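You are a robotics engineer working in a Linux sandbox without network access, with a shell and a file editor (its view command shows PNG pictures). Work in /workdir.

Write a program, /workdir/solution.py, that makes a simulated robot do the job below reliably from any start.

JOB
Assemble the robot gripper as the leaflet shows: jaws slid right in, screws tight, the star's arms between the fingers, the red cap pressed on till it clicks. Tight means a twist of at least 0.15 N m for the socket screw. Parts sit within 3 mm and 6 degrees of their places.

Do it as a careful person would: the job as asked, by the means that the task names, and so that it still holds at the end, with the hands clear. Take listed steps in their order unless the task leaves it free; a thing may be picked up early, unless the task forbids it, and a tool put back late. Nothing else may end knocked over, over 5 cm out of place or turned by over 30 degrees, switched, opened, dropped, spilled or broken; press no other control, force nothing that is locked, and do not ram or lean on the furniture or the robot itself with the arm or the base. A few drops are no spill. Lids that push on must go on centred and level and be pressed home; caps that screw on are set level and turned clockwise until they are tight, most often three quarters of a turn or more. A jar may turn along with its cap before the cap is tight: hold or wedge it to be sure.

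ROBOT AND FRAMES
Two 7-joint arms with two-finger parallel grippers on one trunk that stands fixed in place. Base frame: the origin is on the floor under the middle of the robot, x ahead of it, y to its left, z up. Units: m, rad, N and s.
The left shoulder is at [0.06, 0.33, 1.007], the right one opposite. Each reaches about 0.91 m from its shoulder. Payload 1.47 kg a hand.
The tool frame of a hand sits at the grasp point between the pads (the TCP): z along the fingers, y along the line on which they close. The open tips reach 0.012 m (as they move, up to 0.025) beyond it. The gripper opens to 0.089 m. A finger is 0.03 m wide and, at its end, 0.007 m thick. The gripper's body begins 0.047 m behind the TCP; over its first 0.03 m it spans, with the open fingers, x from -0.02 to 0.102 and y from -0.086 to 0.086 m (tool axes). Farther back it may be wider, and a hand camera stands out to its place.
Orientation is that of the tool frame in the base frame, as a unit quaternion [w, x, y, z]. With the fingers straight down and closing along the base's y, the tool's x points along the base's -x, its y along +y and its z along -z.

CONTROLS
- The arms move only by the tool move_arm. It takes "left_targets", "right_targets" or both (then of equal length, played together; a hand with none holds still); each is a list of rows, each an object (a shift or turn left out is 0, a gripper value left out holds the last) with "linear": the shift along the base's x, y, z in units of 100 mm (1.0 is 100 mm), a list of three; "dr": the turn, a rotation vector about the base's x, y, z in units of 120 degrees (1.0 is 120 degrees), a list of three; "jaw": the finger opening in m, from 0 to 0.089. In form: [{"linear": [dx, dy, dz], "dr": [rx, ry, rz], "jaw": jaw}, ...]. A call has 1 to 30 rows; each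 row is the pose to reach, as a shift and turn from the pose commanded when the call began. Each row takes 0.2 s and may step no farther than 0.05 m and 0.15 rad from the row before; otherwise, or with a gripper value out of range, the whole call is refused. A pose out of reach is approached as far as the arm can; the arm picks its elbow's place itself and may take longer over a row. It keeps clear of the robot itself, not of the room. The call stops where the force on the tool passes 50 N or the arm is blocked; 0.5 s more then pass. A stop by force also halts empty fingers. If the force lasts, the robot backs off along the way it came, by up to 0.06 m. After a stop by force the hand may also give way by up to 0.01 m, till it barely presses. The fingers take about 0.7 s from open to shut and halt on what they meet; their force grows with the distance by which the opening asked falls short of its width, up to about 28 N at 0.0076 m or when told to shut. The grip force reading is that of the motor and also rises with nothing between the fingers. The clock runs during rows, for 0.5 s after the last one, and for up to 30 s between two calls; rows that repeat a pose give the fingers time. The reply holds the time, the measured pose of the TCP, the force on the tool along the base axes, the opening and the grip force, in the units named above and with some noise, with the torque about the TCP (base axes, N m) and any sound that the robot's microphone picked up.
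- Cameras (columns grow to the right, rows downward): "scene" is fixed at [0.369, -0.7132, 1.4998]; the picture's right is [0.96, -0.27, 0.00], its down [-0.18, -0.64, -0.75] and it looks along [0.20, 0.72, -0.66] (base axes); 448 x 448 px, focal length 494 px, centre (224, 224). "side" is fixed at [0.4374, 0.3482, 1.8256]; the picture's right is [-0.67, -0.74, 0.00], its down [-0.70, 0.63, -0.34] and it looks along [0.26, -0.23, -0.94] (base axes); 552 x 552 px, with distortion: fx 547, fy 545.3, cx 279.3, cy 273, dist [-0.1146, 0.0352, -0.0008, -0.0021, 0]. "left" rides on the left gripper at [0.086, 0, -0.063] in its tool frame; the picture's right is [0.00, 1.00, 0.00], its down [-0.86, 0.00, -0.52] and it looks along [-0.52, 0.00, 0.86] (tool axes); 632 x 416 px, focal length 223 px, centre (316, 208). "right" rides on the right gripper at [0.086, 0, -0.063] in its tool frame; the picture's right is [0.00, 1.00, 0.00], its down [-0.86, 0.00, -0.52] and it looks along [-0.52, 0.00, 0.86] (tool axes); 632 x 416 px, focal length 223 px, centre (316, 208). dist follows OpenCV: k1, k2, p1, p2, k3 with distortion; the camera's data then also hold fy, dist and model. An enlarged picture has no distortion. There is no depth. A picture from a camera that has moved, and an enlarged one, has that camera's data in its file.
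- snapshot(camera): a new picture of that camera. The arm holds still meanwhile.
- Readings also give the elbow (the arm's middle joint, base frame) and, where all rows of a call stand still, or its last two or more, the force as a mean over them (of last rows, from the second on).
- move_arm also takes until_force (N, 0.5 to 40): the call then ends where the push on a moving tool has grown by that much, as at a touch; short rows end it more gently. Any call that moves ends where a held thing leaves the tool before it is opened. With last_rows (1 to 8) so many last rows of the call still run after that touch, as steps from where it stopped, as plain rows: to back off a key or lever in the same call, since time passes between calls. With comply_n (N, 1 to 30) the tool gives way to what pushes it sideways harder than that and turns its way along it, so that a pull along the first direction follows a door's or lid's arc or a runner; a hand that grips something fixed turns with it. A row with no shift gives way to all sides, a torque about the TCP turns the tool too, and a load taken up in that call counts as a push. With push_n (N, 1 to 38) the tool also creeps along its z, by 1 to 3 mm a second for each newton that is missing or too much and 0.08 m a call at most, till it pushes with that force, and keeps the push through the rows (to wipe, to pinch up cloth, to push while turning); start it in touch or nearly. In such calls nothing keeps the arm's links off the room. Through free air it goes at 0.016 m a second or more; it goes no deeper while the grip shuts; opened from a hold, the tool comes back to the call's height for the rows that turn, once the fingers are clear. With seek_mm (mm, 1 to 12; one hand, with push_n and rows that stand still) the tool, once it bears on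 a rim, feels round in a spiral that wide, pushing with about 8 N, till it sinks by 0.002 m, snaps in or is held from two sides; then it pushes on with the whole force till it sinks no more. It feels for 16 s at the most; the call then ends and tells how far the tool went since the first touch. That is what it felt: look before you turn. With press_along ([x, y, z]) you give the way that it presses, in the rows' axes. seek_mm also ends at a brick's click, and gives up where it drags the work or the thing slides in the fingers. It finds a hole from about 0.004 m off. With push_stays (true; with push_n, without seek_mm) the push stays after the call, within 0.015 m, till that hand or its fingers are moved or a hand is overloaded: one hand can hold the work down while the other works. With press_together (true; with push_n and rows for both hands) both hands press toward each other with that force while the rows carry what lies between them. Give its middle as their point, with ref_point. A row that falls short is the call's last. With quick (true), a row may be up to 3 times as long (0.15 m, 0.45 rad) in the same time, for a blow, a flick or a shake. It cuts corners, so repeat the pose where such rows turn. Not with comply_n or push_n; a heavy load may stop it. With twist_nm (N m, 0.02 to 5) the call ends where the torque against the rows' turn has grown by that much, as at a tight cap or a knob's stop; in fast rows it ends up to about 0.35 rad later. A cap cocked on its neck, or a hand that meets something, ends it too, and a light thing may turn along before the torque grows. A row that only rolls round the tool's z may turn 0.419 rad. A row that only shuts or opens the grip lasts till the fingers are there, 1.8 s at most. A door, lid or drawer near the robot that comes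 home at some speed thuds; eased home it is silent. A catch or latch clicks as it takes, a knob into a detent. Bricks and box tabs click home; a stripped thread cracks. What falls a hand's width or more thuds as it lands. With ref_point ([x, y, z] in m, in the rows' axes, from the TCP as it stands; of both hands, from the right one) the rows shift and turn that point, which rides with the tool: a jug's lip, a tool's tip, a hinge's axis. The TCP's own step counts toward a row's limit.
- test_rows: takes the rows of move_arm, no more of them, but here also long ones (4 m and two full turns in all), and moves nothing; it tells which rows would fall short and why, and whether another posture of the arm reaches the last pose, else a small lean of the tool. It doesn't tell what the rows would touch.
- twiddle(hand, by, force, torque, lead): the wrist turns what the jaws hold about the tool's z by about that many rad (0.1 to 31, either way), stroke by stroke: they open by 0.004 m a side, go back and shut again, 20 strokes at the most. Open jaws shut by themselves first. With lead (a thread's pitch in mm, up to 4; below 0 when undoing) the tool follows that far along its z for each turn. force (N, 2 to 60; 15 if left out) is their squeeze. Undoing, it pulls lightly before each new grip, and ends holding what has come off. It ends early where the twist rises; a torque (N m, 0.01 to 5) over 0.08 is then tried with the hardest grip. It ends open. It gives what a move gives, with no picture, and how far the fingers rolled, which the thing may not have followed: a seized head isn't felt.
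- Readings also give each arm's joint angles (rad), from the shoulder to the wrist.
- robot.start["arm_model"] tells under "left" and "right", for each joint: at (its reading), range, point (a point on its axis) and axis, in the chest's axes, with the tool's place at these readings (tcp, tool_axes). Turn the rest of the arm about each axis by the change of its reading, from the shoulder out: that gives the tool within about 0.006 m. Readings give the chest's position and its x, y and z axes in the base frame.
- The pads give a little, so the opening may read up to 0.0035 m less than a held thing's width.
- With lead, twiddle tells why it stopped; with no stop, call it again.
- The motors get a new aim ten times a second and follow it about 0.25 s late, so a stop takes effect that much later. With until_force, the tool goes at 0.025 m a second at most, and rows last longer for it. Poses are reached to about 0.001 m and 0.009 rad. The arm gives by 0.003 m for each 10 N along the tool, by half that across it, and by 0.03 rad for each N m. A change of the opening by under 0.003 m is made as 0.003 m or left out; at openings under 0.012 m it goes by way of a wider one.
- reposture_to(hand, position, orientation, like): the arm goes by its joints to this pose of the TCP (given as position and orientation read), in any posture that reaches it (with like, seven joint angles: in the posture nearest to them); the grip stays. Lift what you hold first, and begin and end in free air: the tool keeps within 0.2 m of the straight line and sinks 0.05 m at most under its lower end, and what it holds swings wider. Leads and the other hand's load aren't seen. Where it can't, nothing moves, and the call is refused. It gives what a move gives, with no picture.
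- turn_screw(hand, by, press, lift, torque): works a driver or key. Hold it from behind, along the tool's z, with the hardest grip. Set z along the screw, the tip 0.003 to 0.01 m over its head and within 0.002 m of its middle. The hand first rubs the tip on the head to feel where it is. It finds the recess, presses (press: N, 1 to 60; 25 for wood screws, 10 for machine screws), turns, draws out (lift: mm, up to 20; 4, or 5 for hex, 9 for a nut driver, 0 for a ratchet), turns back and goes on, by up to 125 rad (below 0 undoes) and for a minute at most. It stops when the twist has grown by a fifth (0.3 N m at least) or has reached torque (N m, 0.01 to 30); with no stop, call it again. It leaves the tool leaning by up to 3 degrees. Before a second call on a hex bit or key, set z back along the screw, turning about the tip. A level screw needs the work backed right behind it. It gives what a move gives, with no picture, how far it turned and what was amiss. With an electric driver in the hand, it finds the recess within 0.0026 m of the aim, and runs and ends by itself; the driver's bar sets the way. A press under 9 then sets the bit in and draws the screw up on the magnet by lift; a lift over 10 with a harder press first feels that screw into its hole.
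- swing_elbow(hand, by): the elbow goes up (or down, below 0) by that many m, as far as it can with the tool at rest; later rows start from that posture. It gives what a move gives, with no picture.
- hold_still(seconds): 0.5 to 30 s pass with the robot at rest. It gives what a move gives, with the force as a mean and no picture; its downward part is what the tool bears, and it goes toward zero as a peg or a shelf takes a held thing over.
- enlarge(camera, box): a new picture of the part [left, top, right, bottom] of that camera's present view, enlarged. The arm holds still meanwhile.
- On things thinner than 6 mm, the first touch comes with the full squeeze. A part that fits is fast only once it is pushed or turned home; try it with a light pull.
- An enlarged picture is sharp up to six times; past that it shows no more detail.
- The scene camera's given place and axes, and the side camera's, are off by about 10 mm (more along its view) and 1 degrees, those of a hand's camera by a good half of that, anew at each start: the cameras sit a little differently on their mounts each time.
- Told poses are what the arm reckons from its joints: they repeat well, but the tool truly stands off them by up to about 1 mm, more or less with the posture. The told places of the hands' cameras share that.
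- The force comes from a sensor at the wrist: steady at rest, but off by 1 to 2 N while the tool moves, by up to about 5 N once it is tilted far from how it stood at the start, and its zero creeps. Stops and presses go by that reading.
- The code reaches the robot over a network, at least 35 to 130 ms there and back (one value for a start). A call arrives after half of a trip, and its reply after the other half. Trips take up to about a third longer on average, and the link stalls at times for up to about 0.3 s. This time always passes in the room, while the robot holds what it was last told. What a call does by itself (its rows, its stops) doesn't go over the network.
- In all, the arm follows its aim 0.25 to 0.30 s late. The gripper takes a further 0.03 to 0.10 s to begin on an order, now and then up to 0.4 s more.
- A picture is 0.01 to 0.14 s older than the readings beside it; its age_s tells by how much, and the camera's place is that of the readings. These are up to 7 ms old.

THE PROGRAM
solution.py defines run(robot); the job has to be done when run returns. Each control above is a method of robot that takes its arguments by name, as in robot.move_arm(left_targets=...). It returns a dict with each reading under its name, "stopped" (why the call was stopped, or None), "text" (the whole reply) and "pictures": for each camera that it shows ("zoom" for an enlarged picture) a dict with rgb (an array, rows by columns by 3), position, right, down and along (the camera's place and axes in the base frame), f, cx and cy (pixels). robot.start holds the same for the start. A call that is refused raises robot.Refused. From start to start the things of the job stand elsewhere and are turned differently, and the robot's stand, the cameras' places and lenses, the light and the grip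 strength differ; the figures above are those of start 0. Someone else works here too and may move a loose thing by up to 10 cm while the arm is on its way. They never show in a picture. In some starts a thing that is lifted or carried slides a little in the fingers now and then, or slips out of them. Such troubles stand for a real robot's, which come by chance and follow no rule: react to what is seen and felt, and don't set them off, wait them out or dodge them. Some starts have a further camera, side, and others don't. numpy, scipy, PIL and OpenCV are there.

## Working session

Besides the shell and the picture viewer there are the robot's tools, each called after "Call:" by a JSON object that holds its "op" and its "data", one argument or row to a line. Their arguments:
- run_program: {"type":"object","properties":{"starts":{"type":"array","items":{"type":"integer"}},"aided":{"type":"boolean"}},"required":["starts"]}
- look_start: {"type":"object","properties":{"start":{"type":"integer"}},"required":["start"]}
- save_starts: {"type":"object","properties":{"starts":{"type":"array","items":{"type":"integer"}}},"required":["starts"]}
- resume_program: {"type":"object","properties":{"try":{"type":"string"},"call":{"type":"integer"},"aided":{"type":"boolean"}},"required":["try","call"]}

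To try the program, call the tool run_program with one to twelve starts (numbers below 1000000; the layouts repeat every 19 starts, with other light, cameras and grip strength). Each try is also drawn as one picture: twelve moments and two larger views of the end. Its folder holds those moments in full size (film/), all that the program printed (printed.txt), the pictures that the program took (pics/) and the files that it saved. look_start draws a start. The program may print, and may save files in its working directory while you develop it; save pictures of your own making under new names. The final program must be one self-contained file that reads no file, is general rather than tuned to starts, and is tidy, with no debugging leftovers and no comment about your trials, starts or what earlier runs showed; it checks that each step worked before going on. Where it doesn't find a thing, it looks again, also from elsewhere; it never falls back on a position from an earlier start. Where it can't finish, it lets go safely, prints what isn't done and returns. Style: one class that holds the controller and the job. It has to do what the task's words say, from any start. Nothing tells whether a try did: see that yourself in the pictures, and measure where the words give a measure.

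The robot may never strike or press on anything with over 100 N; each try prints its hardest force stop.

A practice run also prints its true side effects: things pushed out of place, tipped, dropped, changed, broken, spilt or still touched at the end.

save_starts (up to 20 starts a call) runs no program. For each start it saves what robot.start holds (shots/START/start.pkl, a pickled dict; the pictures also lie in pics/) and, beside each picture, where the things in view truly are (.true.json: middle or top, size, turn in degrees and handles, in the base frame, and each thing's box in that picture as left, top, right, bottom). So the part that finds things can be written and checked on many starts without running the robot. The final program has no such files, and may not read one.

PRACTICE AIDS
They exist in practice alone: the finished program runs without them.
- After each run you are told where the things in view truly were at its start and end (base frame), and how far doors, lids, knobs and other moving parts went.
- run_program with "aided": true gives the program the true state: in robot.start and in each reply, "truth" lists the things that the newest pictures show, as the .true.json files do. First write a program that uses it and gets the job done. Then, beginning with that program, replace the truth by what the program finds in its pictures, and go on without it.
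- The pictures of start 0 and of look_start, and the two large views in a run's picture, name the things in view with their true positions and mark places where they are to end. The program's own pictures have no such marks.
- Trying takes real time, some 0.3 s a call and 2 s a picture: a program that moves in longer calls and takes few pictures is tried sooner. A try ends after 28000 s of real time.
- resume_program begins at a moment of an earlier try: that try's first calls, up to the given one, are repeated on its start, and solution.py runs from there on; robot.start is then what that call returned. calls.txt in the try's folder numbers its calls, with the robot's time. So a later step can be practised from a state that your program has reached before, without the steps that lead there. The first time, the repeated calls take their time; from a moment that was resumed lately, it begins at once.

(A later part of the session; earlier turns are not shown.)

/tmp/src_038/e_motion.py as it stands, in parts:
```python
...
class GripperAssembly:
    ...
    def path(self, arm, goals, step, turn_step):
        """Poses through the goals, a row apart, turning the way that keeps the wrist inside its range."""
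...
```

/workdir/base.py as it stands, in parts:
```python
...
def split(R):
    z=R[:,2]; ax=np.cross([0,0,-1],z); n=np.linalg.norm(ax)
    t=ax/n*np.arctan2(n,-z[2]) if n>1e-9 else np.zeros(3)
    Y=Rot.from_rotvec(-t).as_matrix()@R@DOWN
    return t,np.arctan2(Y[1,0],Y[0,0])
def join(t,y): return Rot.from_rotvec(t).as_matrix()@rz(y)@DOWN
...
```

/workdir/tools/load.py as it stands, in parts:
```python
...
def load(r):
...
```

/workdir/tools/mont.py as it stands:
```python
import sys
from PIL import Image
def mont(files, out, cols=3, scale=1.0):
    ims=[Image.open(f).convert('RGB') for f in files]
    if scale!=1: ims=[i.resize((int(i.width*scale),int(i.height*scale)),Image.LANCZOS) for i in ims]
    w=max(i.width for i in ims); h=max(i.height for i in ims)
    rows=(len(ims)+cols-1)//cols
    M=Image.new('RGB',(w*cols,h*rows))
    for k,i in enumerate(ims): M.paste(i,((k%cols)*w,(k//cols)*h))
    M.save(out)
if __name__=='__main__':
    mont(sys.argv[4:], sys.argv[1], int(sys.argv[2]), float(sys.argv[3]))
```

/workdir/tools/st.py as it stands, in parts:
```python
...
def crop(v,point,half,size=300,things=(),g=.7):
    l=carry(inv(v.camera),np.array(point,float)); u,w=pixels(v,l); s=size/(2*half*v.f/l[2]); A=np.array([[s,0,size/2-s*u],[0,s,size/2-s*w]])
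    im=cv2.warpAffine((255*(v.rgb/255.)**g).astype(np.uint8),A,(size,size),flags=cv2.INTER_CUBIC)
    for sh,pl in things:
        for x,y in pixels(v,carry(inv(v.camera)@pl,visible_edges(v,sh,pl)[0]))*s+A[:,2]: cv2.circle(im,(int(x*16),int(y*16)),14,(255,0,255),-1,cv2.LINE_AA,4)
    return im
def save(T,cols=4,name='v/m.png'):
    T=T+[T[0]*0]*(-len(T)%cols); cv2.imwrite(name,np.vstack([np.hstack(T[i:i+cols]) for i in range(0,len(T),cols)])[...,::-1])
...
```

View /workdir/v/m.png

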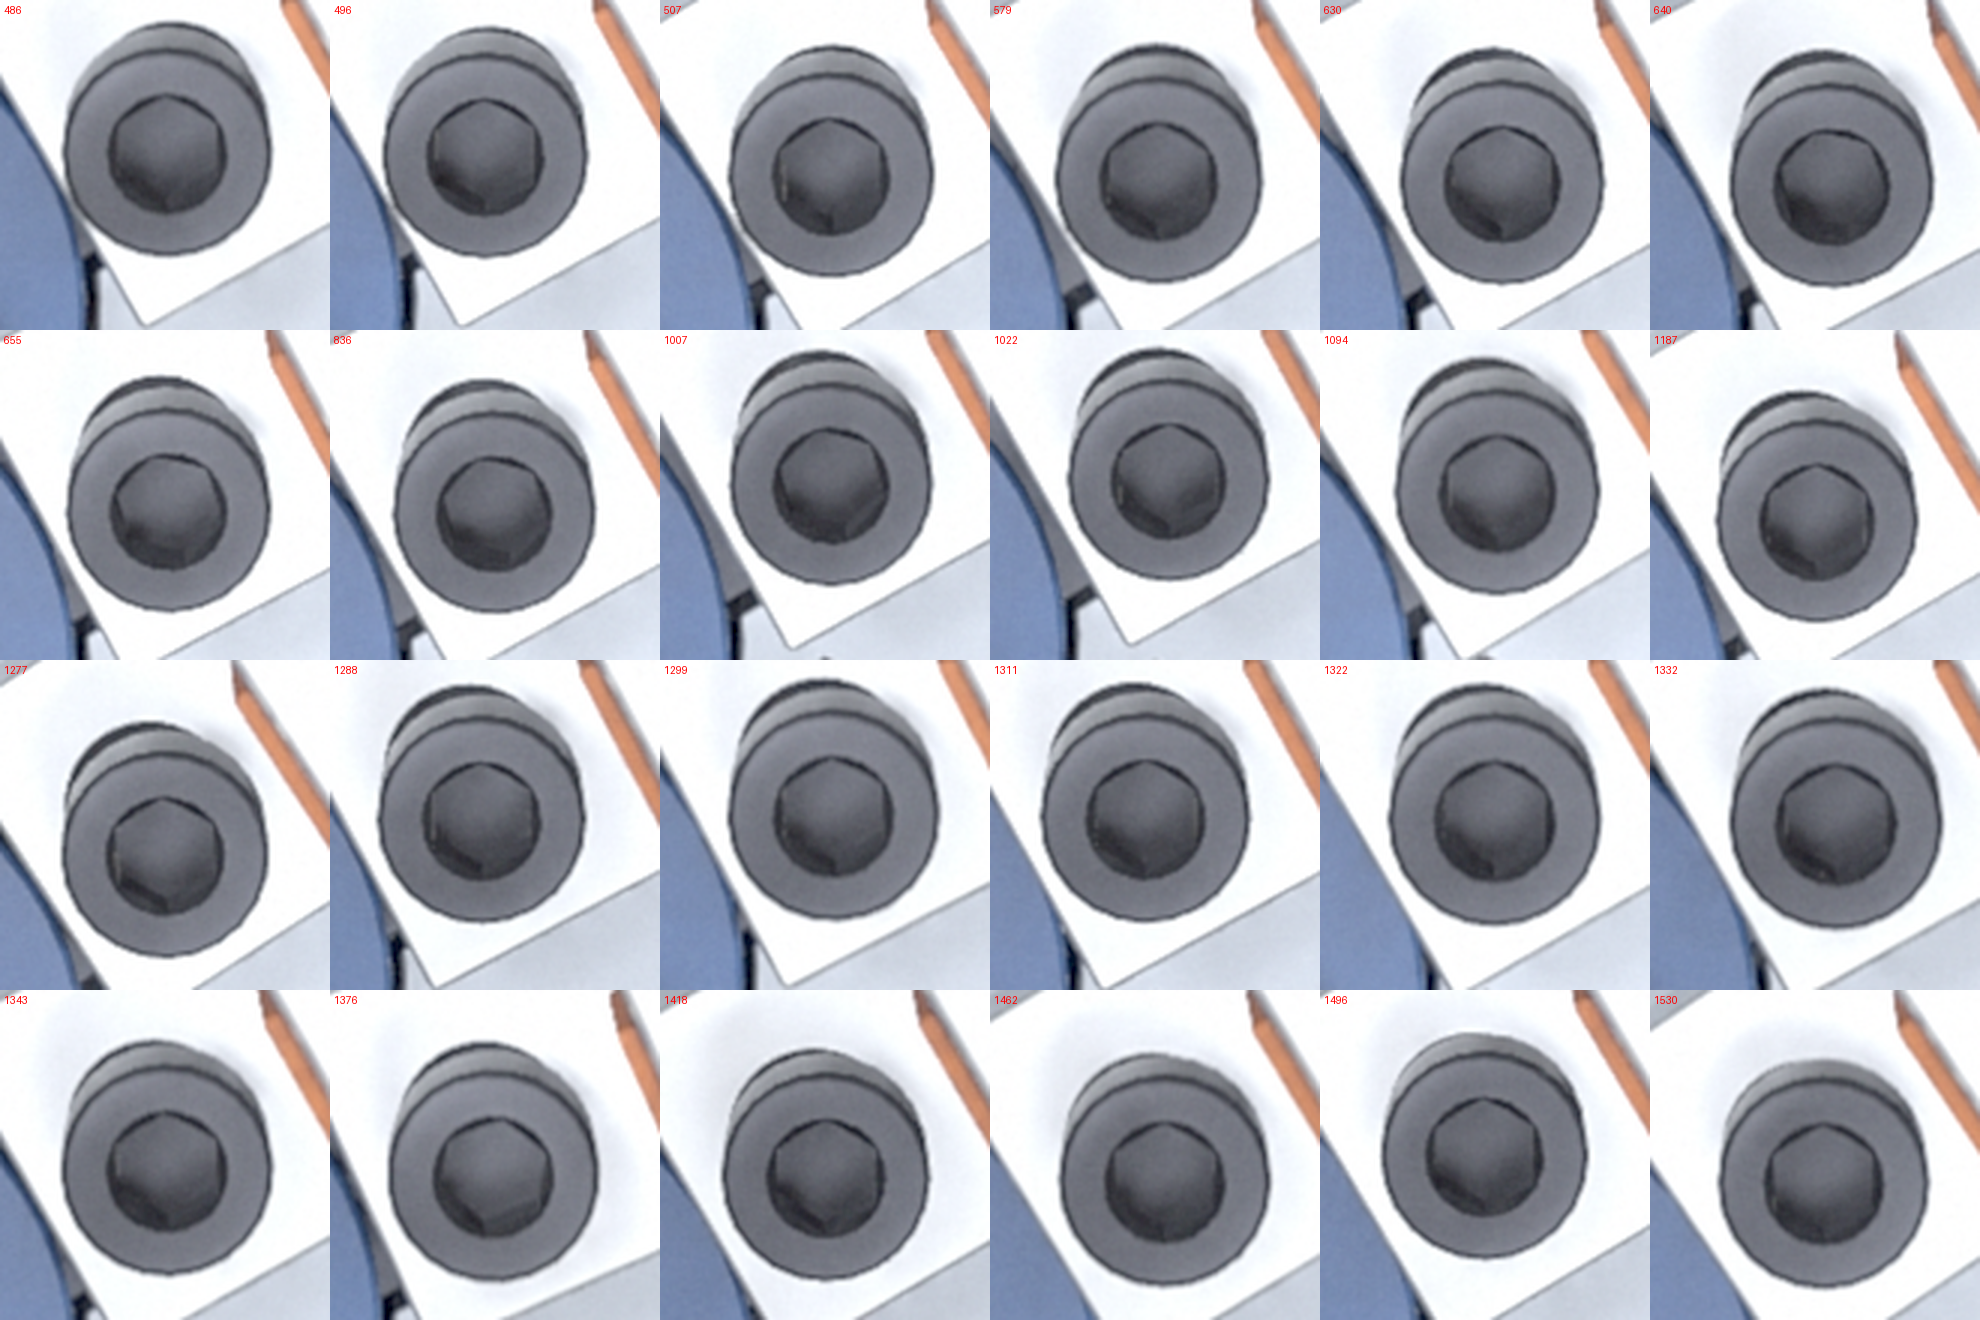

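Call:
{"op": "run_program", "data": {
  "starts": [44,45,47,48,49,50,51,54]
}}

```text
start 44: the program ran to its end; ended at 1977 s after 901 calls; force stops 0; side effects: none; picture: runs/039_start44/film.png
truly, at the start (base frame, m): bronze guide sleeve middle [0.741, 0.01, 0.752], turned -46.0 degrees; piston middle [0.47, -0.053, 0.796], turned 119.0 degrees; blue chip cover middle [0.733, -0.197, 0.748], turned -40.0 degrees; black base jaw middle [0.441, 0.087, 0.755], turned -10.0 degrees; dowel pin middle [0.394, -0.09, 0.751], turned 57.0 degrees; aluminium finger middle [0.683, 0.089, 0.771], turned 15.0 degrees; black base jaw middle [0.514, 0.087, 0.755], turned 120.0 degrees; dowel pin middle [0.491, -0.116, 0.751], turned 173.0 degrees; aluminium finger middle [0.586, 0.114, 0.771], turned 136.0 degrees; black base jaw middle [0.538, 0.229, 0.755], turned -92.0 degrees; dowel pin middle [0.692, -0.507, 0.751], turned 92.0 degrees; aluminium finger middle [0.688, 0.204, 0.771], turned -108.0 degrees; brass pusher star middle [0.602, -0.475, 0.747], turned -92.0 degrees; socket screw middle [0.52, -0.262, 0.745], turned 170.0 degrees; socket screw middle [0.515, -0.345, 0.758], turned -90.0 degrees; socket screw middle [0.515, -0.385, 0.758], turned -90.0 degrees
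truly, at the end (base frame, m): bronze guide sleeve middle [0.61, -0.1, 0.792], turned 40.0 degrees; piston middle [0.61, -0.1, 0.835], turned 103.0 degrees; blue chip cover middle [0.61, -0.1, 0.832], turned -65.0 degrees; black base jaw middle [0.591, -0.066, 0.821], turned 120.0 degrees; dowel pin middle [0.584, -0.146, 0.836], turned -26.0 degrees; aluminium finger middle [0.654, -0.1, 0.868], turned 0.0 degrees; black base jaw middle [0.649, -0.1, 0.821], turned -1.0 degrees; dowel pin middle [0.584, -0.054, 0.836], turned 166.0 degrees; aluminium finger middle [0.589, -0.139, 0.868], turned -121.0 degrees; black base jaw middle [0.591, -0.134, 0.821], turned -120.0 degrees; dowel pin middle [0.663, -0.1, 0.836], turned 129.0 degrees; aluminium finger middle [0.588, -0.062, 0.868], turned 121.0 degrees; brass pusher star middle [0.598, -0.1, 0.875], turned -90.0 degrees; socket screw middle [0.593, -0.071, 0.844], turned -109.0 degrees; socket screw middle [0.593, -0.13, 0.844], turned 46.0 degrees; socket screw middle [0.644, -0.1, 0.844], turned 1.0 degrees
Setback: the sleeve is not where it was
Setback: the star slipped out of the fingers
The gripper is assembled.

start 45: the program ran to its end; ended at 2604 s after 1271 calls; force stops 0; side effects: none; picture: runs/039_start45/film.png
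truly, at the start (base frame, m): bronze guide sleeve middle [0.581, -0.009, 0.752], turned 73.0 degrees; piston middle [0.828, 0.218, 0.796], turned 16.0 degrees; blue chip cover middle [0.84, 0.05, 0.748], turned -2.0 degrees; black base jaw middle [0.596, 0.126, 0.755], turned -10.0 degrees; dowel pin middle [0.538, -0.309, 0.751], turned -124.0 degrees; aluminium finger middle [0.729, 0.123, 0.771], turned 11.0 degrees; black base jaw middle [0.59, 0.204, 0.755], turned 143.0 degrees; dowel pin middle [0.497, -0.101, 0.751], turned 97.0 degrees; aluminium finger middle [0.746, 0.232, 0.771], turned 100.0 degrees; black base jaw middle [0.626, 0.299, 0.755], turned -105.0 degrees; dowel pin middle [0.76, -0.296, 0.751], turned -64.0 degrees; aluminium finger middle [0.71, 0.339, 0.771], turned -120.0 degrees; brass pusher star middle [0.701, -0.406, 0.747], turned -92.0 degrees; socket screw middle [0.615, -0.255, 0.758], turned -90.0 degrees; socket screw middle [0.615, -0.295, 0.758], turned -90.0 degrees; socket screw middle [0.615, -0.335, 0.758], turned -90.0 degrees
truly, at the end (base frame, m): bronze guide sleeve middle [0.71, -0.05, 0.792], turned -4.0 degrees; piston middle [0.71, -0.049, 0.835], turned -64.0 degrees; blue chip cover middle [0.71, -0.049, 0.832], turned -78.0 degrees; black base jaw middle [0.691, -0.083, 0.821], turned -121.0 degrees; dowel pin middle [0.684, -0.004, 0.836], turned 42.0 degrees; aluminium finger middle [0.754, -0.05, 0.868], turned 1.0 degrees; black base jaw middle [0.749, -0.05, 0.821], turned -1.0 degrees; dowel pin middle [0.683, -0.095, 0.836], turned 83.0 degrees; aluminium finger middle [0.688, -0.012, 0.868], turned 120.0 degrees; black base jaw middle [0.69, -0.016, 0.821], turned 119.0 degrees; dowel pin middle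 [0.763, -0.05, 0.836], turned 30.0 degrees; aluminium finger middle [0.688, -0.087, 0.868], turned -121.0 degrees; brass pusher star middle [0.697, -0.049, 0.875], turned -90.0 degrees; socket screw middle [0.693, -0.079, 0.844], turned 42.0 degrees; socket screw middle [0.693, -0.02, 0.844], turned -76.0 degrees; socket screw middle [0.744, -0.05, 0.844], turned -136.0 degrees
Setback: the jaw is not where it was
The gripper is assembled.

start 47: the program ran to its end; ended at 1693 s after 780 calls; force stops 0; side effects: none; picture: runs/039_start47/film.png
truly, at the start (base frame, m): bronze guide sleeve middle [0.482, 0.502, 0.752], turned 24.0 degrees; piston middle [0.668, -0.106, 0.796], turned -141.0 degrees; blue chip cover middle [0.601, 0.173, 0.748], turned 142.0 degrees; black base jaw middle [0.39, 0.183, 0.755], turned -8.0 degrees; dowel pin middle [0.615, -0.246, 0.751], turned -15.0 degrees; aluminium finger middle [0.595, 0.26, 0.771], turned 154.0 degrees; black base jaw middle [0.488, 0.206, 0.755], turned 107.0 degrees; dowel pin middle [0.502, -0.226, 0.751], turned -63.0 degrees; aluminium finger middle [0.641, 0.347, 0.771], turned 111.0 degrees; black base jaw middle [0.424, 0.401, 0.755], turned -93.0 degrees; dowel pin middle [0.369, -0.142, 0.751], turned 8.0 degrees; aluminium finger middle [0.601, 0.417, 0.771], turned -142.0 degrees; brass pusher star middle [0.571, -0.348, 0.747], turned -116.0 degrees; socket screw middle [0.465, -0.155, 0.758], turned -90.0 degrees; socket screw middle [0.484, -0.187, 0.756], turned -37.0 degrees; socket screw middle [0.465, -0.235, 0.758], turned -90.0 degrees
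truly, at the end (base frame, m): bronze guide sleeve middle [0.56, 0.05, 0.792], turned -21.0 degrees; piston middle [0.56, 0.05, 0.835], turned -137.0 degrees; blue chip cover middle [0.56, 0.05, 0.832], turned 138.0 degrees; black base jaw middle [0.54, 0.016, 0.821], turned -121.0 degrees; dowel pin middle [0.533, 0.004, 0.836], turned 13.0 degrees; aluminium finger middle [0.538, 0.087, 0.868], turned 119.0 degrees; black base jaw middle [0.54, 0.083, 0.821], turned 120.0 degrees; dowel pin middle [0.533, 0.095, 0.836], turned 21.0 degrees; aluminium finger middle [0.604, 0.05, 0.868], turned 0.0 degrees; black base jaw middle [0.598, 0.05, 0.821], turned 0.0 degrees; dowel pin middle [0.613, 0.05, 0.836], turned 34.0 degrees; aluminium finger middle [0.538, 0.012, 0.868], turned -121.0 degrees; brass pusher star middle [0.547, 0.05, 0.875], turned -90.0 degrees; socket screw middle [0.593, 0.05, 0.844], turned 53.0 degrees; socket screw middle [0.543, 0.079, 0.844], turned -6.0 degrees; socket screw middle [0.543, 0.021, 0.844], turned -70.0 degrees
The gripper is assembled.

start 48: the program ran to its end; ended at 2259 s after 1017 calls; force stops 0; side effects: none; picture: runs/039_start48/film.png
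truly, at the start (base frame, m): bronze guide sleeve middle [0.745, 0.148, 0.752], turned 53.0 degrees; piston middle [0.635, 0.007, 0.796], turned 59.0 degrees; blue chip cover middle [0.361, -0.355, 0.748], turned -81.0 degrees; black base jaw middle [0.43, 0.018, 0.755], turned -24.0 degrees; dowel pin middle [0.587, -0.592, 0.751], turned -105.0 degrees; aluminium finger middle [0.507, 0.061, 0.771], turned 35.0 degrees; black base jaw middle [0.423, 0.115, 0.755], turned 84.0 degrees; dowel pin middle [0.581, -0.322, 0.751], turned 114.0 degrees; aluminium finger middle [0.612, 0.12, 0.771], turned -12.0 degrees; black base jaw middle [0.434, 0.198, 0.755], turned -133.0 degrees; dowel pin middle [0.434, -0.155, 0.751], turned -62.0 degrees; aluminium finger middle [0.635, 0.226, 0.771], turned -48.0 degrees; brass pusher star middle [0.57, -0.546, 0.747], turned -94.0 degrees; socket screw middle [0.465, -0.355, 0.758], turned -90.0 degrees; socket screw middle [0.465, -0.395, 0.758], turned -90.0 degrees; socket screw middle [0.465, -0.435, 0.758], turned -90.0 degrees
truly, at the end (base frame, m): bronze guide sleeve middle [0.56, -0.15, 0.792], turned -37.0 degrees; piston middle [0.56, -0.15, 0.835], turned 41.0 degrees; blue chip cover middle [0.56, -0.15, 0.832], turned -13.0 degrees; black base jaw middle [0.599, -0.15, 0.821], turned 0.0 degrees; dowel pin middle [0.613, -0.15, 0.836], turned -68.0 degrees; aluminium finger middle [0.604, -0.15, 0.868], turned 0.0 degrees; black base jaw middle [0.54, -0.117, 0.821], turned 120.0 degrees; dowel pin middle [0.533, -0.196, 0.836], turned 121.0 degrees; aluminium finger middle [0.538, -0.188, 0.868], turned -120.0 degrees; black base jaw middle [0.54, -0.183, 0.821], turned -120.0 degrees; dowel pin middle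 [0.533, -0.105, 0.836], turned -64.0 degrees; aluminium finger middle [0.538, -0.113, 0.868], turned 120.0 degrees; brass pusher star middle [0.566, -0.161, 0.875], turned 30.0 degrees; socket screw middle [0.543, -0.179, 0.844], turned 62.0 degrees; socket screw middle [0.543, -0.122, 0.844], turned -58.0 degrees; socket screw middle [0.594, -0.15, 0.844], turned 8.0 degrees
Setback: the jaw slipped out of the fingers
Setback: the finger slipped out of the fingers
Setback: the finger slipped out of the fingers
Setback: the cap is not where it was
The gripper is assembled.

start 49: the program ran to its end; ended at 2431 s after 1206 calls; force stops 0; side effects: none; picture: runs/039_start49/film.png
truly, at the start (base frame, m): bronze guide sleeve middle [0.59, 0.179, 0.752], turned -99.0 degrees; piston middle [0.54, 0.035, 0.796], turned 142.0 degrees; blue chip cover middle [0.765, 0.163, 0.748], turned -103.0 degrees; black base jaw middle [0.596, 0.243, 0.755], turned -6.0 degrees; dowel pin middle [0.535, -0.089, 0.751], turned -134.0 degrees; aluminium finger middle [0.68, 0.247, 0.771], turned 31.0 degrees; black base jaw middle [0.492, 0.232, 0.755], turned 87.0 degrees; dowel pin middle [0.464, -0.129, 0.751], turned 62.0 degrees; aluminium finger middle [0.766, 0.272, 0.771], turned 84.0 degrees; black base jaw middle [0.527, 0.307, 0.755], turned -107.0 degrees; dowel pin middle [0.759, -0.079, 0.751], turned 153.0 degrees; aluminium finger middle [0.692, 0.429, 0.771], turned -101.0 degrees; brass pusher star middle [0.653, -0.29, 0.747], turned -10.0 degrees; socket screw middle [0.55, -0.135, 0.758], turned -71.0 degrees; socket screw middle [0.565, -0.195, 0.758], turned -90.0 degrees; socket screw middle [0.565, -0.235, 0.758], turned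 -90.0 degrees
truly, at the end (base frame, m): bronze guide sleeve middle [0.66, 0.049, 0.792], turned -109.0 degrees; piston middle [0.661, 0.05, 0.835], turned 145.0 degrees; blue chip cover middle [0.66, 0.049, 0.832], turned -148.0 degrees; black base jaw middle [0.641, 0.017, 0.821], turned -121.0 degrees; dowel pin middle [0.634, 0.096, 0.836], turned -113.0 degrees; aluminium finger middle [0.638, 0.011, 0.868], turned -120.0 degrees; black base jaw middle [0.699, 0.05, 0.821], turned -1.0 degrees; dowel pin middle [0.633, 0.004, 0.836], turned 98.0 degrees; aluminium finger middle [0.704, 0.049, 0.868], turned -1.0 degrees; black base jaw middle [0.641, 0.083, 0.821], turned 119.0 degrees; dowel pin middle [0.713, 0.049, 0.836], turned 128.0 degrees; aluminium finger middle [0.638, 0.088, 0.868], turned 119.0 degrees; brass pusher star middle [0.648, 0.049, 0.875], turned -90.0 degrees; socket screw middle [0.694, 0.05, 0.844], turned 63.0 degrees; socket screw middle [0.643, 0.021, 0.844], turned 39.0 degrees; socket screw middle [0.643, 0.079, 0.844], turned 31.0 degrees
Setback: the screw is not where it was
The gripper is assembled.

start 50: the program ran to its end; ended at 1726 s after 781 calls; force stops 0; side effects: none; picture: runs/039_start50/film.png
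truly, at the start (base frame, m): bronze guide sleeve middle [0.744, 0.316, 0.752], turned 122.0 degrees; piston middle [0.699, 0.147, 0.796], turned -111.0 degrees; blue chip cover middle [0.721, 0.008, 0.748], turned 130.0 degrees; black base jaw middle [0.482, 0.055, 0.755], turned 3.0 degrees; dowel pin middle [0.555, 0.052, 0.751], turned -32.0 degrees; aluminium finger middle [0.623, 0.153, 0.771], turned 24.0 degrees; black base jaw middle [0.5, 0.118, 0.755], turned 147.0 degrees; dowel pin middle [0.669, -0.324, 0.751], turned -125.0 degrees; aluminium finger middle [0.645, 0.084, 0.771], turned 148.0 degrees; black base jaw middle [0.537, 0.256, 0.755], turned -85.0 degrees; dowel pin middle [0.622, -0.117, 0.763], turned -81.0 degrees; aluminium finger middle [0.615, 0.28, 0.771], turned 10.0 degrees; brass pusher star middle [0.598, -0.432, 0.747], turned -121.0 degrees; socket screw middle [0.515, -0.255, 0.758], turned -90.0 degrees; socket screw middle [0.515, -0.295, 0.758], turned -90.0 degrees; socket screw middle [0.515, -0.335, 0.758], turned -90.0 degrees
truly, at the end (base frame, m): bronze guide sleeve middle [0.61, -0.051, 0.792], turned 88.0 degrees; piston middle [0.61, -0.051, 0.835], turned -130.0 degrees; blue chip cover middle [0.61, -0.051, 0.832], turned 137.0 degrees; black base jaw middle [0.59, -0.084, 0.821], turned -120.0 degrees; dowel pin middle [0.663, -0.05, 0.836], turned -92.0 degrees; aluminium finger middle [0.655, -0.051, 0.868], turned -1.0 degrees; black base jaw middle [0.59, -0.016, 0.821], turned 119.0 degrees; dowel pin middle [0.583, -0.097, 0.836], turned -107.0 degrees; aluminium finger middle [0.588, -0.011, 0.868], turned 119.0 degrees; black base jaw middle [0.649, -0.05, 0.821], turned -1.0 degrees; aluminium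 finger middle [0.587, -0.089, 0.868], turned -121.0 degrees; brass pusher star middle [0.598, -0.051, 0.875], turned -90.0 degrees; socket screw middle [0.593, -0.021, 0.844], turned -75.0 degrees; socket screw middle [0.593, -0.08, 0.844], turned 38.0 degrees; socket screw middle [0.644, -0.05, 0.844], turned -1.0 degrees; red retaining cap middle [0.61, -0.051, 0.89], turned -97.0 degrees
The gripper is assembled.

start 51: the program ran to its end; ended at 1721 s after 796 calls; force stops 0; side effects: none; picture: runs/039_start51/film.png
truly, at the start (base frame, m): bronze guide sleeve middle [0.485, -0.026, 0.752], turned -166.0 degrees; piston middle [0.64, 0.213, 0.796], turned -175.0 degrees; blue chip cover middle [0.697, -0.29, 0.748], turned -131.0 degrees; black base jaw middle [0.561, -0.039, 0.755], turned -2.0 degrees; dowel pin middle [0.521, -0.462, 0.751], turned -138.0 degrees; aluminium finger middle [0.492, 0.039, 0.771], turned -16.0 degrees; black base jaw middle [0.398, 0.008, 0.755], turned 98.0 degrees; dowel pin middle [0.524, -0.38, 0.751], turned 117.0 degrees; aluminium finger middle [0.644, 0.116, 0.771], turned 153.0 degrees; black base jaw middle [0.457, 0.166, 0.755], turned -156.0 degrees; dowel pin middle [0.344, -0.442, 0.751], turned 99.0 degrees; aluminium finger middle [0.539, 0.178, 0.771], turned -33.0 degrees; brass pusher star middle [0.53, -0.523, 0.747], turned -77.0 degrees; socket screw middle [0.465, -0.355, 0.758], turned -90.0 degrees; socket screw middle [0.465, -0.395, 0.758], turned -90.0 degrees; socket screw middle [0.465, -0.435, 0.758], turned -90.0 degrees
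truly, at the end (base frame, m): bronze guide sleeve middle [0.56, -0.151, 0.792], turned 160.0 degrees; piston middle [0.56, -0.151, 0.835], turned -155.0 degrees; blue chip cover middle [0.561, -0.151, 0.832], turned -138.0 degrees; black base jaw middle [0.541, -0.118, 0.821], turned 119.0 degrees; dowel pin middle [0.614, -0.151, 0.836], turned -94.0 degrees; aluminium finger middle [0.605, -0.15, 0.868], turned -1.0 degrees; black base jaw middle [0.6, -0.15, 0.821], turned -1.0 degrees; dowel pin middle [0.534, -0.105, 0.836], turned 172.0 degrees; aluminium finger middle [0.539, -0.113, 0.868], turned 121.0 degrees; black base jaw middle [0.54, -0.184, 0.821], turned -121.0 degrees; dowel pin middle [0.533, -0.196, 0.836], turned 61.0 degrees; aluminium finger middle [0.538, -0.188, 0.868], turned -122.0 degrees; brass pusher star middle [0.567, -0.162, 0.875], turned 30.0 degrees; socket screw middle [0.543, -0.18, 0.844], turned 52.0 degrees; socket screw middle [0.595, -0.15, 0.844], turned 9.0 degrees; socket screw middle [0.544, -0.122, 0.844], turned -60.0 degrees
The gripper is assembled.

start 54: the program ran to its end; ended at 1755 s after 804 calls; force stops 0; side effects: none; picture: runs/039_start54/film.png
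truly, at the start (base frame, m): bronze guide sleeve middle [0.388, 0.252, 0.752], turned 164.0 degrees; piston middle [0.441, -0.041, 0.796], turned 68.0 degrees; blue chip cover middle [0.51, -0.499, 0.748], turned 2.0 degrees; black base jaw middle [0.477, 0.022, 0.755], turned -13.0 degrees; dowel pin middle [0.635, -0.412, 0.751], turned 41.0 degrees; aluminium finger middle [0.547, -0.014, 0.771], turned -34.0 degrees; black base jaw middle [0.46, 0.119, 0.755], turned 151.0 degrees; dowel pin middle [0.565, -0.405, 0.751], turned 78.0 degrees; aluminium finger middle [0.633, 0.021, 0.771], turned 88.0 degrees; black base jaw middle [0.558, 0.264, 0.755], turned -152.0 degrees; dowel pin middle [0.446, -0.482, 0.751], turned 142.0 degrees; aluminium finger middle [0.547, 0.15, 0.771], turned 135.0 degrees; brass pusher star middle [0.619, -0.543, 0.747], turned -101.0 degrees; socket screw middle [0.465, -0.355, 0.758], turned -90.0 degrees; socket screw middle [0.465, -0.395, 0.758], turned -90.0 degrees; socket screw middle [0.465, -0.435, 0.758], turned -90.0 degrees
truly, at the end (base frame, m): bronze guide sleeve middle [0.56, -0.15, 0.792], turned -12.0 degrees; piston middle [0.56, -0.15, 0.835], turned 56.0 degrees; blue chip cover middle [0.561, -0.15, 0.832], turned 76.0 degrees; black base jaw middle [0.599, -0.15, 0.821], turned -1.0 degrees; dowel pin middle [0.533, -0.195, 0.836], turned 155.0 degrees; aluminium finger middle [0.537, -0.111, 0.868], turned 120.0 degrees; black base jaw middle [0.541, -0.183, 0.821], turned -121.0 degrees; dowel pin middle [0.613, -0.15, 0.836], turned 150.0 degrees; aluminium finger middle [0.604, -0.15, 0.868], turned -1.0 degrees; black base jaw middle [0.54, -0.116, 0.821], turned 119.0 degrees; aluminium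 finger middle [0.538, -0.188, 0.868], turned -121.0 degrees; brass pusher star middle [0.548, -0.149, 0.875], turned -90.0 degrees; socket screw middle [0.594, -0.15, 0.844], turned -11.0 degrees; socket screw middle [0.542, -0.121, 0.844], turned -48.0 degrees; socket screw middle [0.543, -0.178, 0.844], turned 67.0 degrees; red retaining cap middle [0.56, -0.15, 0.89], turned -76.0 degrees
The gripper is assembled.
```

```bash
cd /workdir && f=""; g=""; for s in 44 45 47 48 49 50 51 54; do f="$f $(ls runs/039_start$s/pics/*_zoom.png | sort -t/ -k4 -n | tail -2 | head -1)"; g="$g $(ls runs/039_start$s/film/11_*.png | head -1)"; done; python3 tools/mont.py v/m.png 4 0.7 $f; python3 tools/mont.py v/m2.png 4 0.75 $g
python3 - <<'E'
# pictures that look at the body, between the cover and the screws, for the two starts with a dowel left out of the list
import json,glob,numpy as np,os
from PIL import Image, ImageDraw
rows=[]
for s,c,d in ((50,(0.61,-0.051),(0.583,-0.005,0.845)),(54,(0.56,-0.15),(0.533,-0.104,0.845))):
    fs=sorted(glob.glob(f'/workdir/runs/039_start{s}/pics/*_zoom.json'),key=lambda s:int(os.path.basename(s).split('_')[0]))
    out=[]
    for f in fs:
        n=int(os.path.basename(f).split('_')[0])
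        if not 200<n<420: continue
        j=json.load(open(f)); v=np.array(d)-j['position']
        z=v@j['along']
        if z<0.05 or z>0.3: continue
        u=j['cx']+j['f']*(v@j['right'])/z; w=j['cy']+j['f']*(v@j['down'])/z
        im=Image.open(f[:-5]+'.png').convert('RGB')
        if 15<u<im.width-15 and 15<w<im.height-15:
            r=j['f']*0.03/z
            t=im.crop((int(u-r),int(w-r),int(u+r),int(w+r))).resize((160,160))
            ImageDraw.Draw(t).text((3,3),f'{s}:{n}',fill=(255,0,0)); out.append(t)
    rows.append(out[:20])
W=Image.new('RGB',(1600,640))
for k,o in enumerate(rows):
    for i,t in enumerate(o): W.paste(t,(i%10*160,k*320+i//10*160))
W.save('v/m3.png')
E
```

```text
(no output)
```

View /workdir/v/m.png

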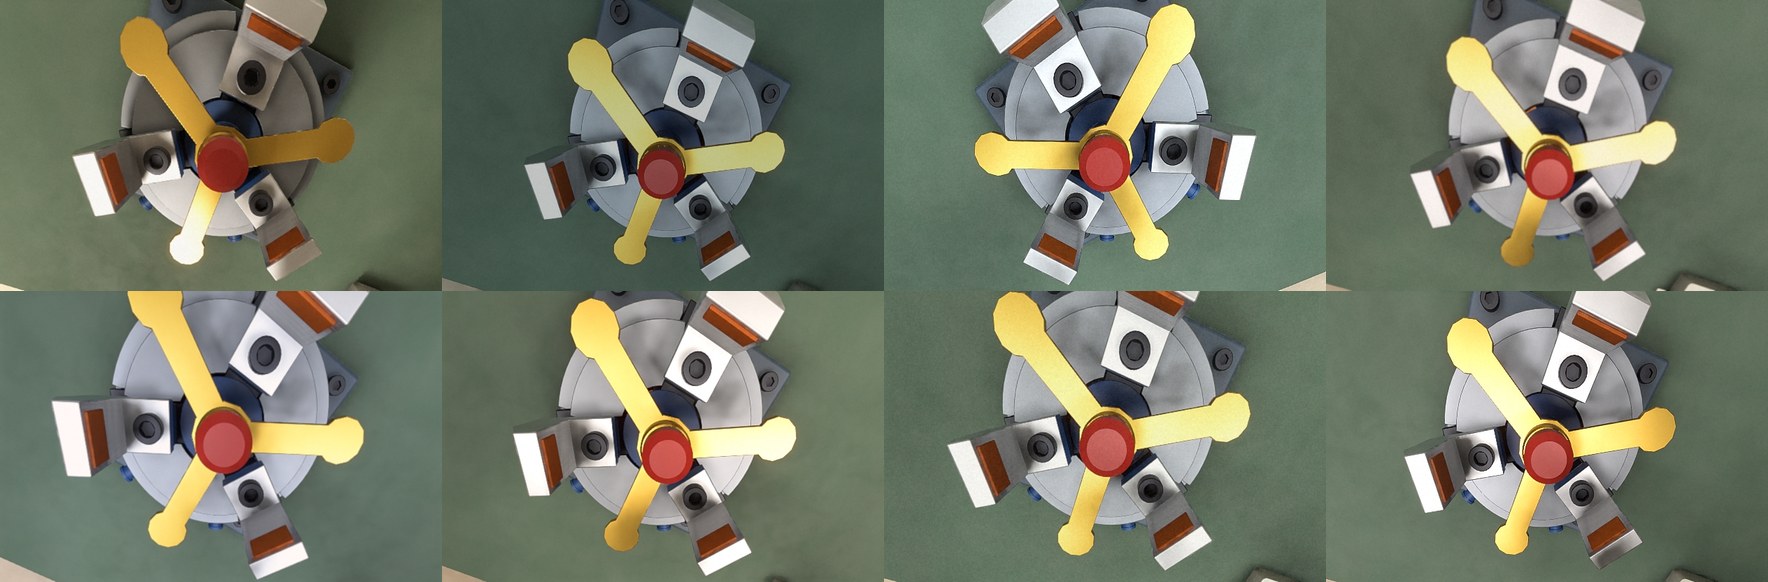

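View /workdir/v/m2.png

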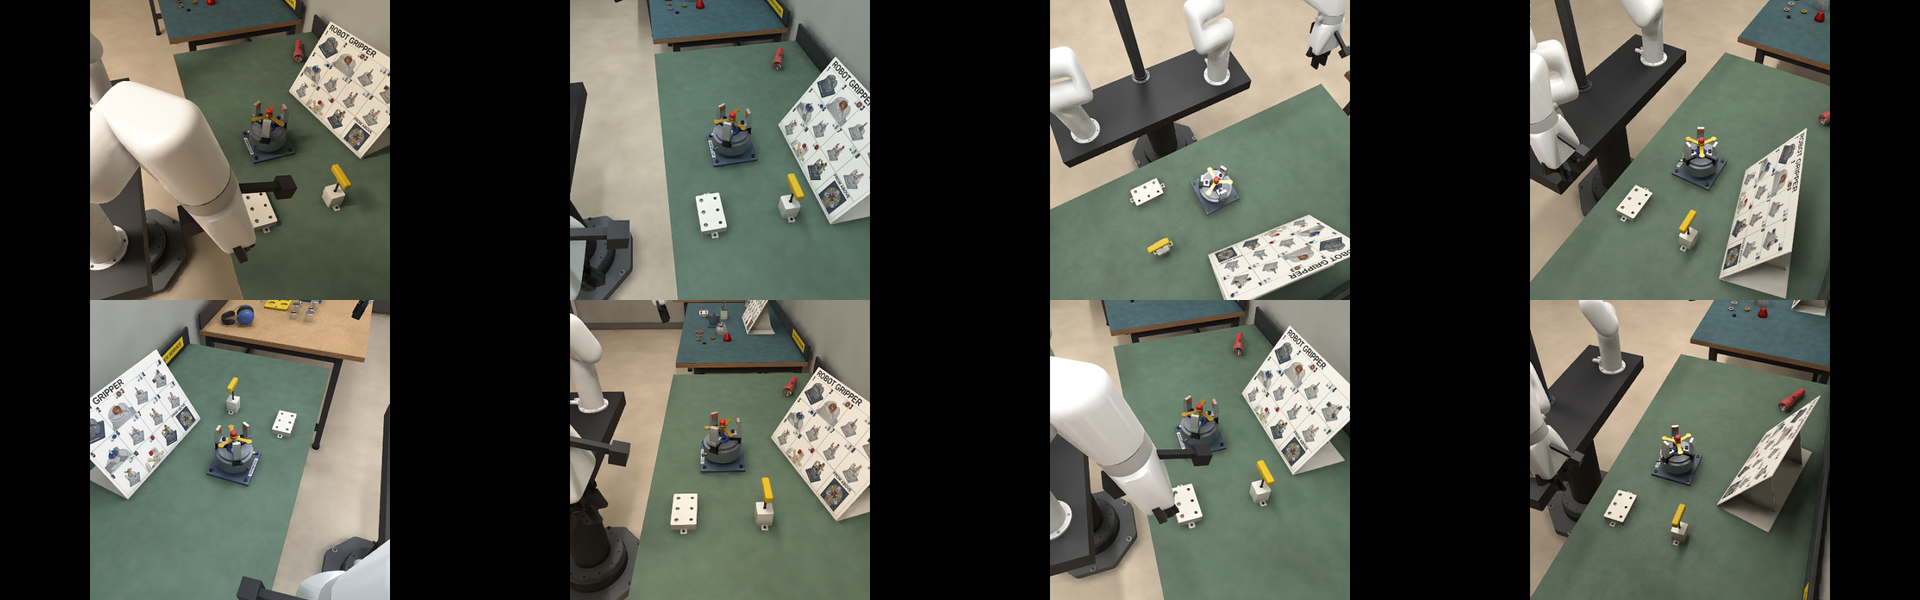

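View /workdir/v/m3.png

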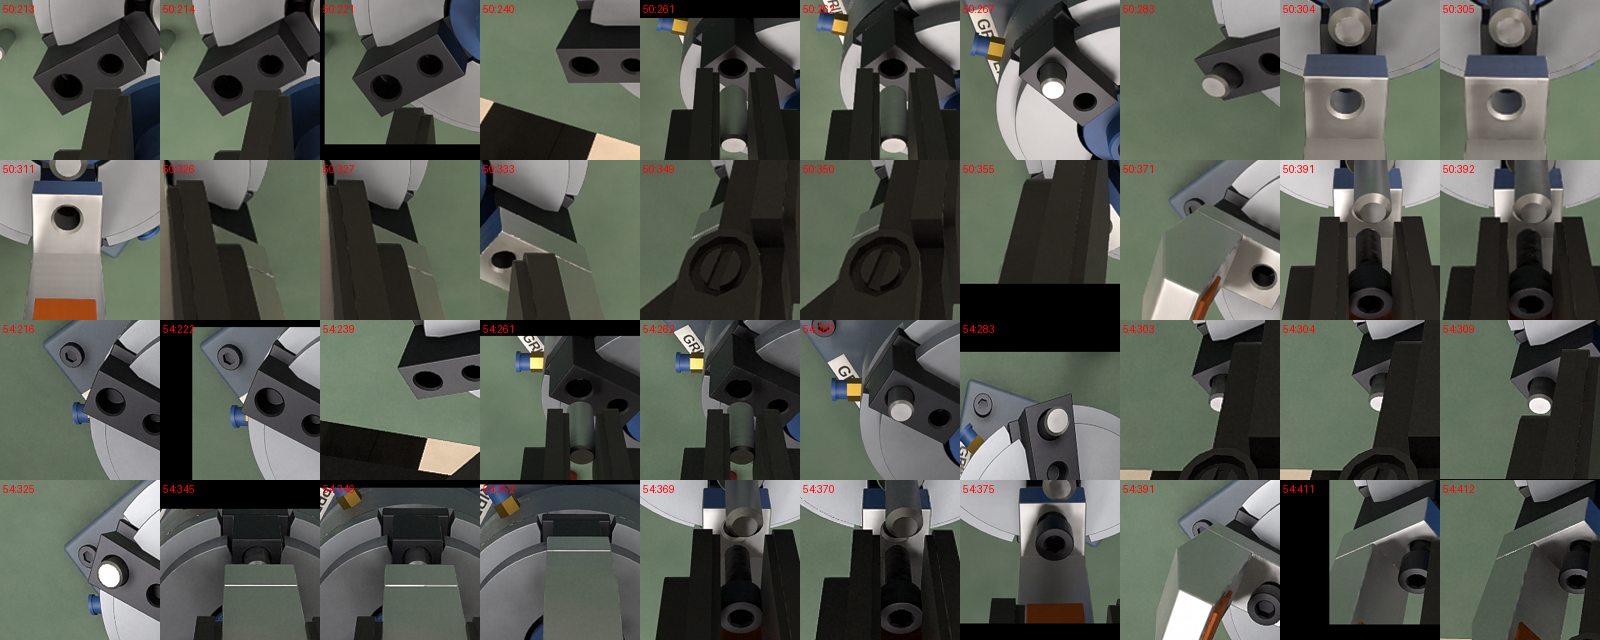

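Call:
{"op": "run_program", "data": {
  "starts": [55,56,59]
}}

```text
start 55: the program ran to its end; ended at 2335 s after 1066 calls; force stops 0; side effects: none; picture: runs/040_start55/film.png
truly, at the start (base frame, m): bronze guide sleeve middle [0.616, 0.28, 0.752], turned -81.0 degrees; piston middle [0.438, 0.065, 0.796], turned -11.0 degrees; blue chip cover middle [0.497, -0.173, 0.748], turned -92.0 degrees; black base jaw middle [0.432, 0.146, 0.755], turned -6.0 degrees; dowel pin middle [0.426, -0.404, 0.751], turned -35.0 degrees; aluminium finger middle [0.658, 0.099, 0.771], turned -20.0 degrees; black base jaw middle [0.449, 0.212, 0.755], turned 147.0 degrees; dowel pin middle [0.504, -0.416, 0.751], turned -41.0 degrees; aluminium finger middle [0.581, 0.214, 0.771], turned 129.0 degrees; black base jaw middle [0.486, 0.286, 0.755], turned -86.0 degrees; dowel pin middle [0.597, -0.486, 0.751], turned -89.0 degrees; aluminium finger middle [0.549, 0.309, 0.771], turned -121.0 degrees; brass pusher star middle [0.561, -0.378, 0.747], turned 86.0 degrees; socket screw middle [0.465, -0.255, 0.758], turned -90.0 degrees; socket screw middle [0.465, -0.295, 0.758], turned -90.0 degrees; socket screw middle [0.465, -0.335, 0.758], turned -90.0 degrees
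truly, at the end (base frame, m): bronze guide sleeve middle [0.56, -0.05, 0.792], turned -109.0 degrees; piston middle [0.56, -0.051, 0.835], turned 3.0 degrees; blue chip cover middle [0.56, -0.051, 0.832], turned -83.0 degrees; black base jaw middle [0.599, -0.05, 0.821], turned -1.0 degrees; dowel pin middle [0.533, -0.096, 0.836], turned -104.0 degrees; aluminium finger middle [0.604, -0.05, 0.868], turned -1.0 degrees; black base jaw middle [0.541, -0.017, 0.821], turned 120.0 degrees; dowel pin middle [0.534, -0.005, 0.836], turned 41.0 degrees; aluminium finger middle [0.538, -0.013, 0.868], turned 119.0 degrees; black base jaw middle [0.541, -0.084, 0.821], turned -122.0 degrees; dowel pin middle [0.613, -0.051, 0.836], turned -39.0 degrees; aluminium finger middle [0.538, -0.088, 0.868], turned -122.0 degrees; brass pusher star middle [0.566, -0.04, 0.875], turned 150.0 degrees; socket screw middle [0.543, -0.022, 0.844], turned -77.0 degrees; socket screw middle [0.543, -0.08, 0.844], turned 54.0 degrees; socket screw middle [0.594, -0.05, 0.844], turned -4.0 degrees
Setback: the screw is not where it was
Setback: the screw is not where it was
The gripper is assembled.

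start 56: the program ran to its end; ended at 1756 s after 782 calls; force stops 0; side effects: none; picture: runs/040_start56/film.png
truly, at the start (base frame, m): bronze guide sleeve middle [0.77, 0.151, 0.752], turned -27.0 degrees; piston middle [0.688, 0.153, 0.796], turned -32.0 degrees; blue chip cover middle [0.757, -0.057, 0.748], turned 18.0 degrees; black base jaw middle [0.532, 0.067, 0.755], turned 64.0 degrees; dowel pin middle [0.664, -0.183, 0.751], turned -126.0 degrees; aluminium finger middle [0.751, 0.022, 0.771], turned -68.0 degrees; black base jaw middle [0.442, 0.081, 0.755], turned 87.0 degrees; dowel pin middle [0.455, -0.147, 0.751], turned -72.0 degrees; aluminium finger middle [0.638, 0.081, 0.771], turned 129.0 degrees; black base jaw middle [0.526, 0.293, 0.755], turned -85.0 degrees; dowel pin middle [0.509, -0.218, 0.751], turned -70.0 degrees; aluminium finger middle [0.603, 0.165, 0.771], turned -83.0 degrees; brass pusher star middle [0.589, -0.422, 0.747], turned -88.0 degrees; socket screw middle [0.515, -0.305, 0.758], turned -90.0 degrees; socket screw middle [0.515, -0.345, 0.758], turned -90.0 degrees; socket screw middle [0.515, -0.385, 0.758], turned -90.0 degrees
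truly, at the end (base frame, m): bronze guide sleeve middle [0.61, -0.101, 0.792], turned -19.0 degrees; piston middle [0.61, -0.1, 0.835], turned -25.0 degrees; blue chip cover middle [0.609, -0.1, 0.832], turned 92.0 degrees; black base jaw middle [0.649, -0.101, 0.821], turned 0.0 degrees; dowel pin middle [0.583, -0.146, 0.836], turned -22.0 degrees; aluminium finger middle [0.654, -0.101, 0.868], turned -1.0 degrees; black base jaw middle [0.591, -0.134, 0.821], turned -121.0 degrees; dowel pin middle [0.583, -0.055, 0.836], turned -47.0 degrees; aluminium finger middle [0.588, -0.062, 0.868], turned 121.0 degrees; black base jaw middle [0.59, -0.067, 0.821], turned 120.0 degrees; dowel pin middle [0.663, -0.101, 0.836], turned -124.0 degrees; aluminium finger middle [0.588, -0.138, 0.868], turned -121.0 degrees; brass pusher star middle [0.616, -0.112, 0.875], turned 30.0 degrees; socket screw middle [0.593, -0.13, 0.844], turned 54.0 degrees; socket screw middle [0.593, -0.072, 0.844], turned -59.0 degrees; socket screw middle [0.644, -0.101, 0.844], turned -2.0 degrees
The gripper is assembled.

start 59: the program ran to its end; ended at 2334 s after 1070 calls; force stops 0; side effects: none; picture: runs/040_start59/film.png
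truly, at the start (base frame, m): bronze guide sleeve middle [0.761, -0.007, 0.752], turned -80.0 degrees; piston middle [0.725, -0.15, 0.796], turned -150.0 degrees; blue chip cover middle [0.624, -0.223, 0.748], turned 100.0 degrees; black base jaw middle [0.472, -0.011, 0.755], turned 3.0 degrees; dowel pin middle [0.417, -0.347, 0.751], turned 140.0 degrees; aluminium finger middle [0.695, 0.08, 0.771], turned -23.0 degrees; black base jaw middle [0.453, 0.062, 0.755], turned 157.0 degrees; dowel pin middle [0.405, -0.158, 0.751], turned -172.0 degrees; aluminium finger middle [0.598, 0.085, 0.771], turned 129.0 degrees; black base jaw middle [0.434, 0.162, 0.755], turned -128.0 degrees; dowel pin middle [0.591, -0.54, 0.751], turned 119.0 degrees; aluminium finger middle [0.69, 0.192, 0.771], turned -89.0 degrees; brass pusher star middle [0.609, -0.45, 0.747], turned -98.0 degrees; socket screw middle [0.534, -0.303, 0.756], turned 48.0 degrees; socket screw middle [0.515, -0.345, 0.758], turned -90.0 degrees; socket screw middle [0.515, -0.385, 0.758], turned -90.0 degrees
truly, at the end (base frame, m): bronze guide sleeve middle [0.61, -0.1, 0.792], turned 161.0 degrees; piston middle [0.61, -0.1, 0.835], turned -109.0 degrees; blue chip cover middle [0.61, -0.1, 0.832], turned 130.0 degrees; black base jaw middle [0.591, -0.067, 0.821], turned 119.0 degrees; dowel pin middle [0.584, -0.054, 0.836], turned -141.0 degrees; aluminium finger middle [0.588, -0.138, 0.868], turned -121.0 degrees; black base jaw middle [0.59, -0.134, 0.821], turned -121.0 degrees; dowel pin middle [0.583, -0.146, 0.836], turned 104.0 degrees; aluminium finger middle [0.588, -0.062, 0.868], turned 120.0 degrees; black base jaw middle [0.649, -0.1, 0.821], turned 0.0 degrees; dowel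 pin middle [0.664, -0.101, 0.836], turned 149.0 degrees; aluminium finger middle [0.655, -0.1, 0.868], turned 0.0 degrees; brass pusher star middle [0.598, -0.1, 0.875], turned -90.0 degrees; socket screw middle [0.593, -0.129, 0.844], turned -171.0 degrees; socket screw middle [0.593, -0.071, 0.844], turned -67.0 degrees; socket screw middle [0.644, -0.1, 0.844], turned 2.0 degrees
Setback: the piston slipped out of the fingers
Setback: the jaw is not where it was
Setback: the jaw slipped out of the fingers
Setback: the star slipped out of the fingers
The gripper is assembled.
```

```bash
cd /workdir && f=""; for s in 55 56 59; do f="$f $(ls runs/040_start$s/pics/*_zoom.png | sort -t/ -k4 -n | tail -2 | head -1)"; done; for s in 55 56 59; do f="$f $(ls runs/040_start$s/film/11_*.png | head -1)"; done
k=$(python3 - <<'E'
import glob,os,numpy as np
from PIL import Image
import json
fs=sorted(glob.glob('/workdir/runs/038_start46/pics/*_zoom.png'),key=lambda s:int(os.path.basename(s).split('_')[0]))
print(' '.join(fs[-24:-9]))
E
); python3 tools/mont.py v/m.png 3 0.8 $f; python3 tools/mont.py v/m2.png 5 0.5 $k; cmp solution.py /tmp/final_038.py && echo same; grep -n "^import\|^from\|^class \|print(" solution.py; grep -n -i "#.*\(start [0-9]\|trial\|run [0-9]\|debug\|todo\)" solution.py
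```

```text
same
8:import contextlib
9:import functools
10:import itertools
11:from types import SimpleNamespace as Record
13:import cv2
14:import numpy as np
15:from scipy import ndimage
16:from scipy.spatial import ConvexHull
17:from scipy.spatial.transform import Rotation
1155:class GripperAssembly:
2293:                print(f"Setback: {trouble}")
2299:        print("Not done: " + ", ".join(left) if left else "The gripper is assembled.")
```

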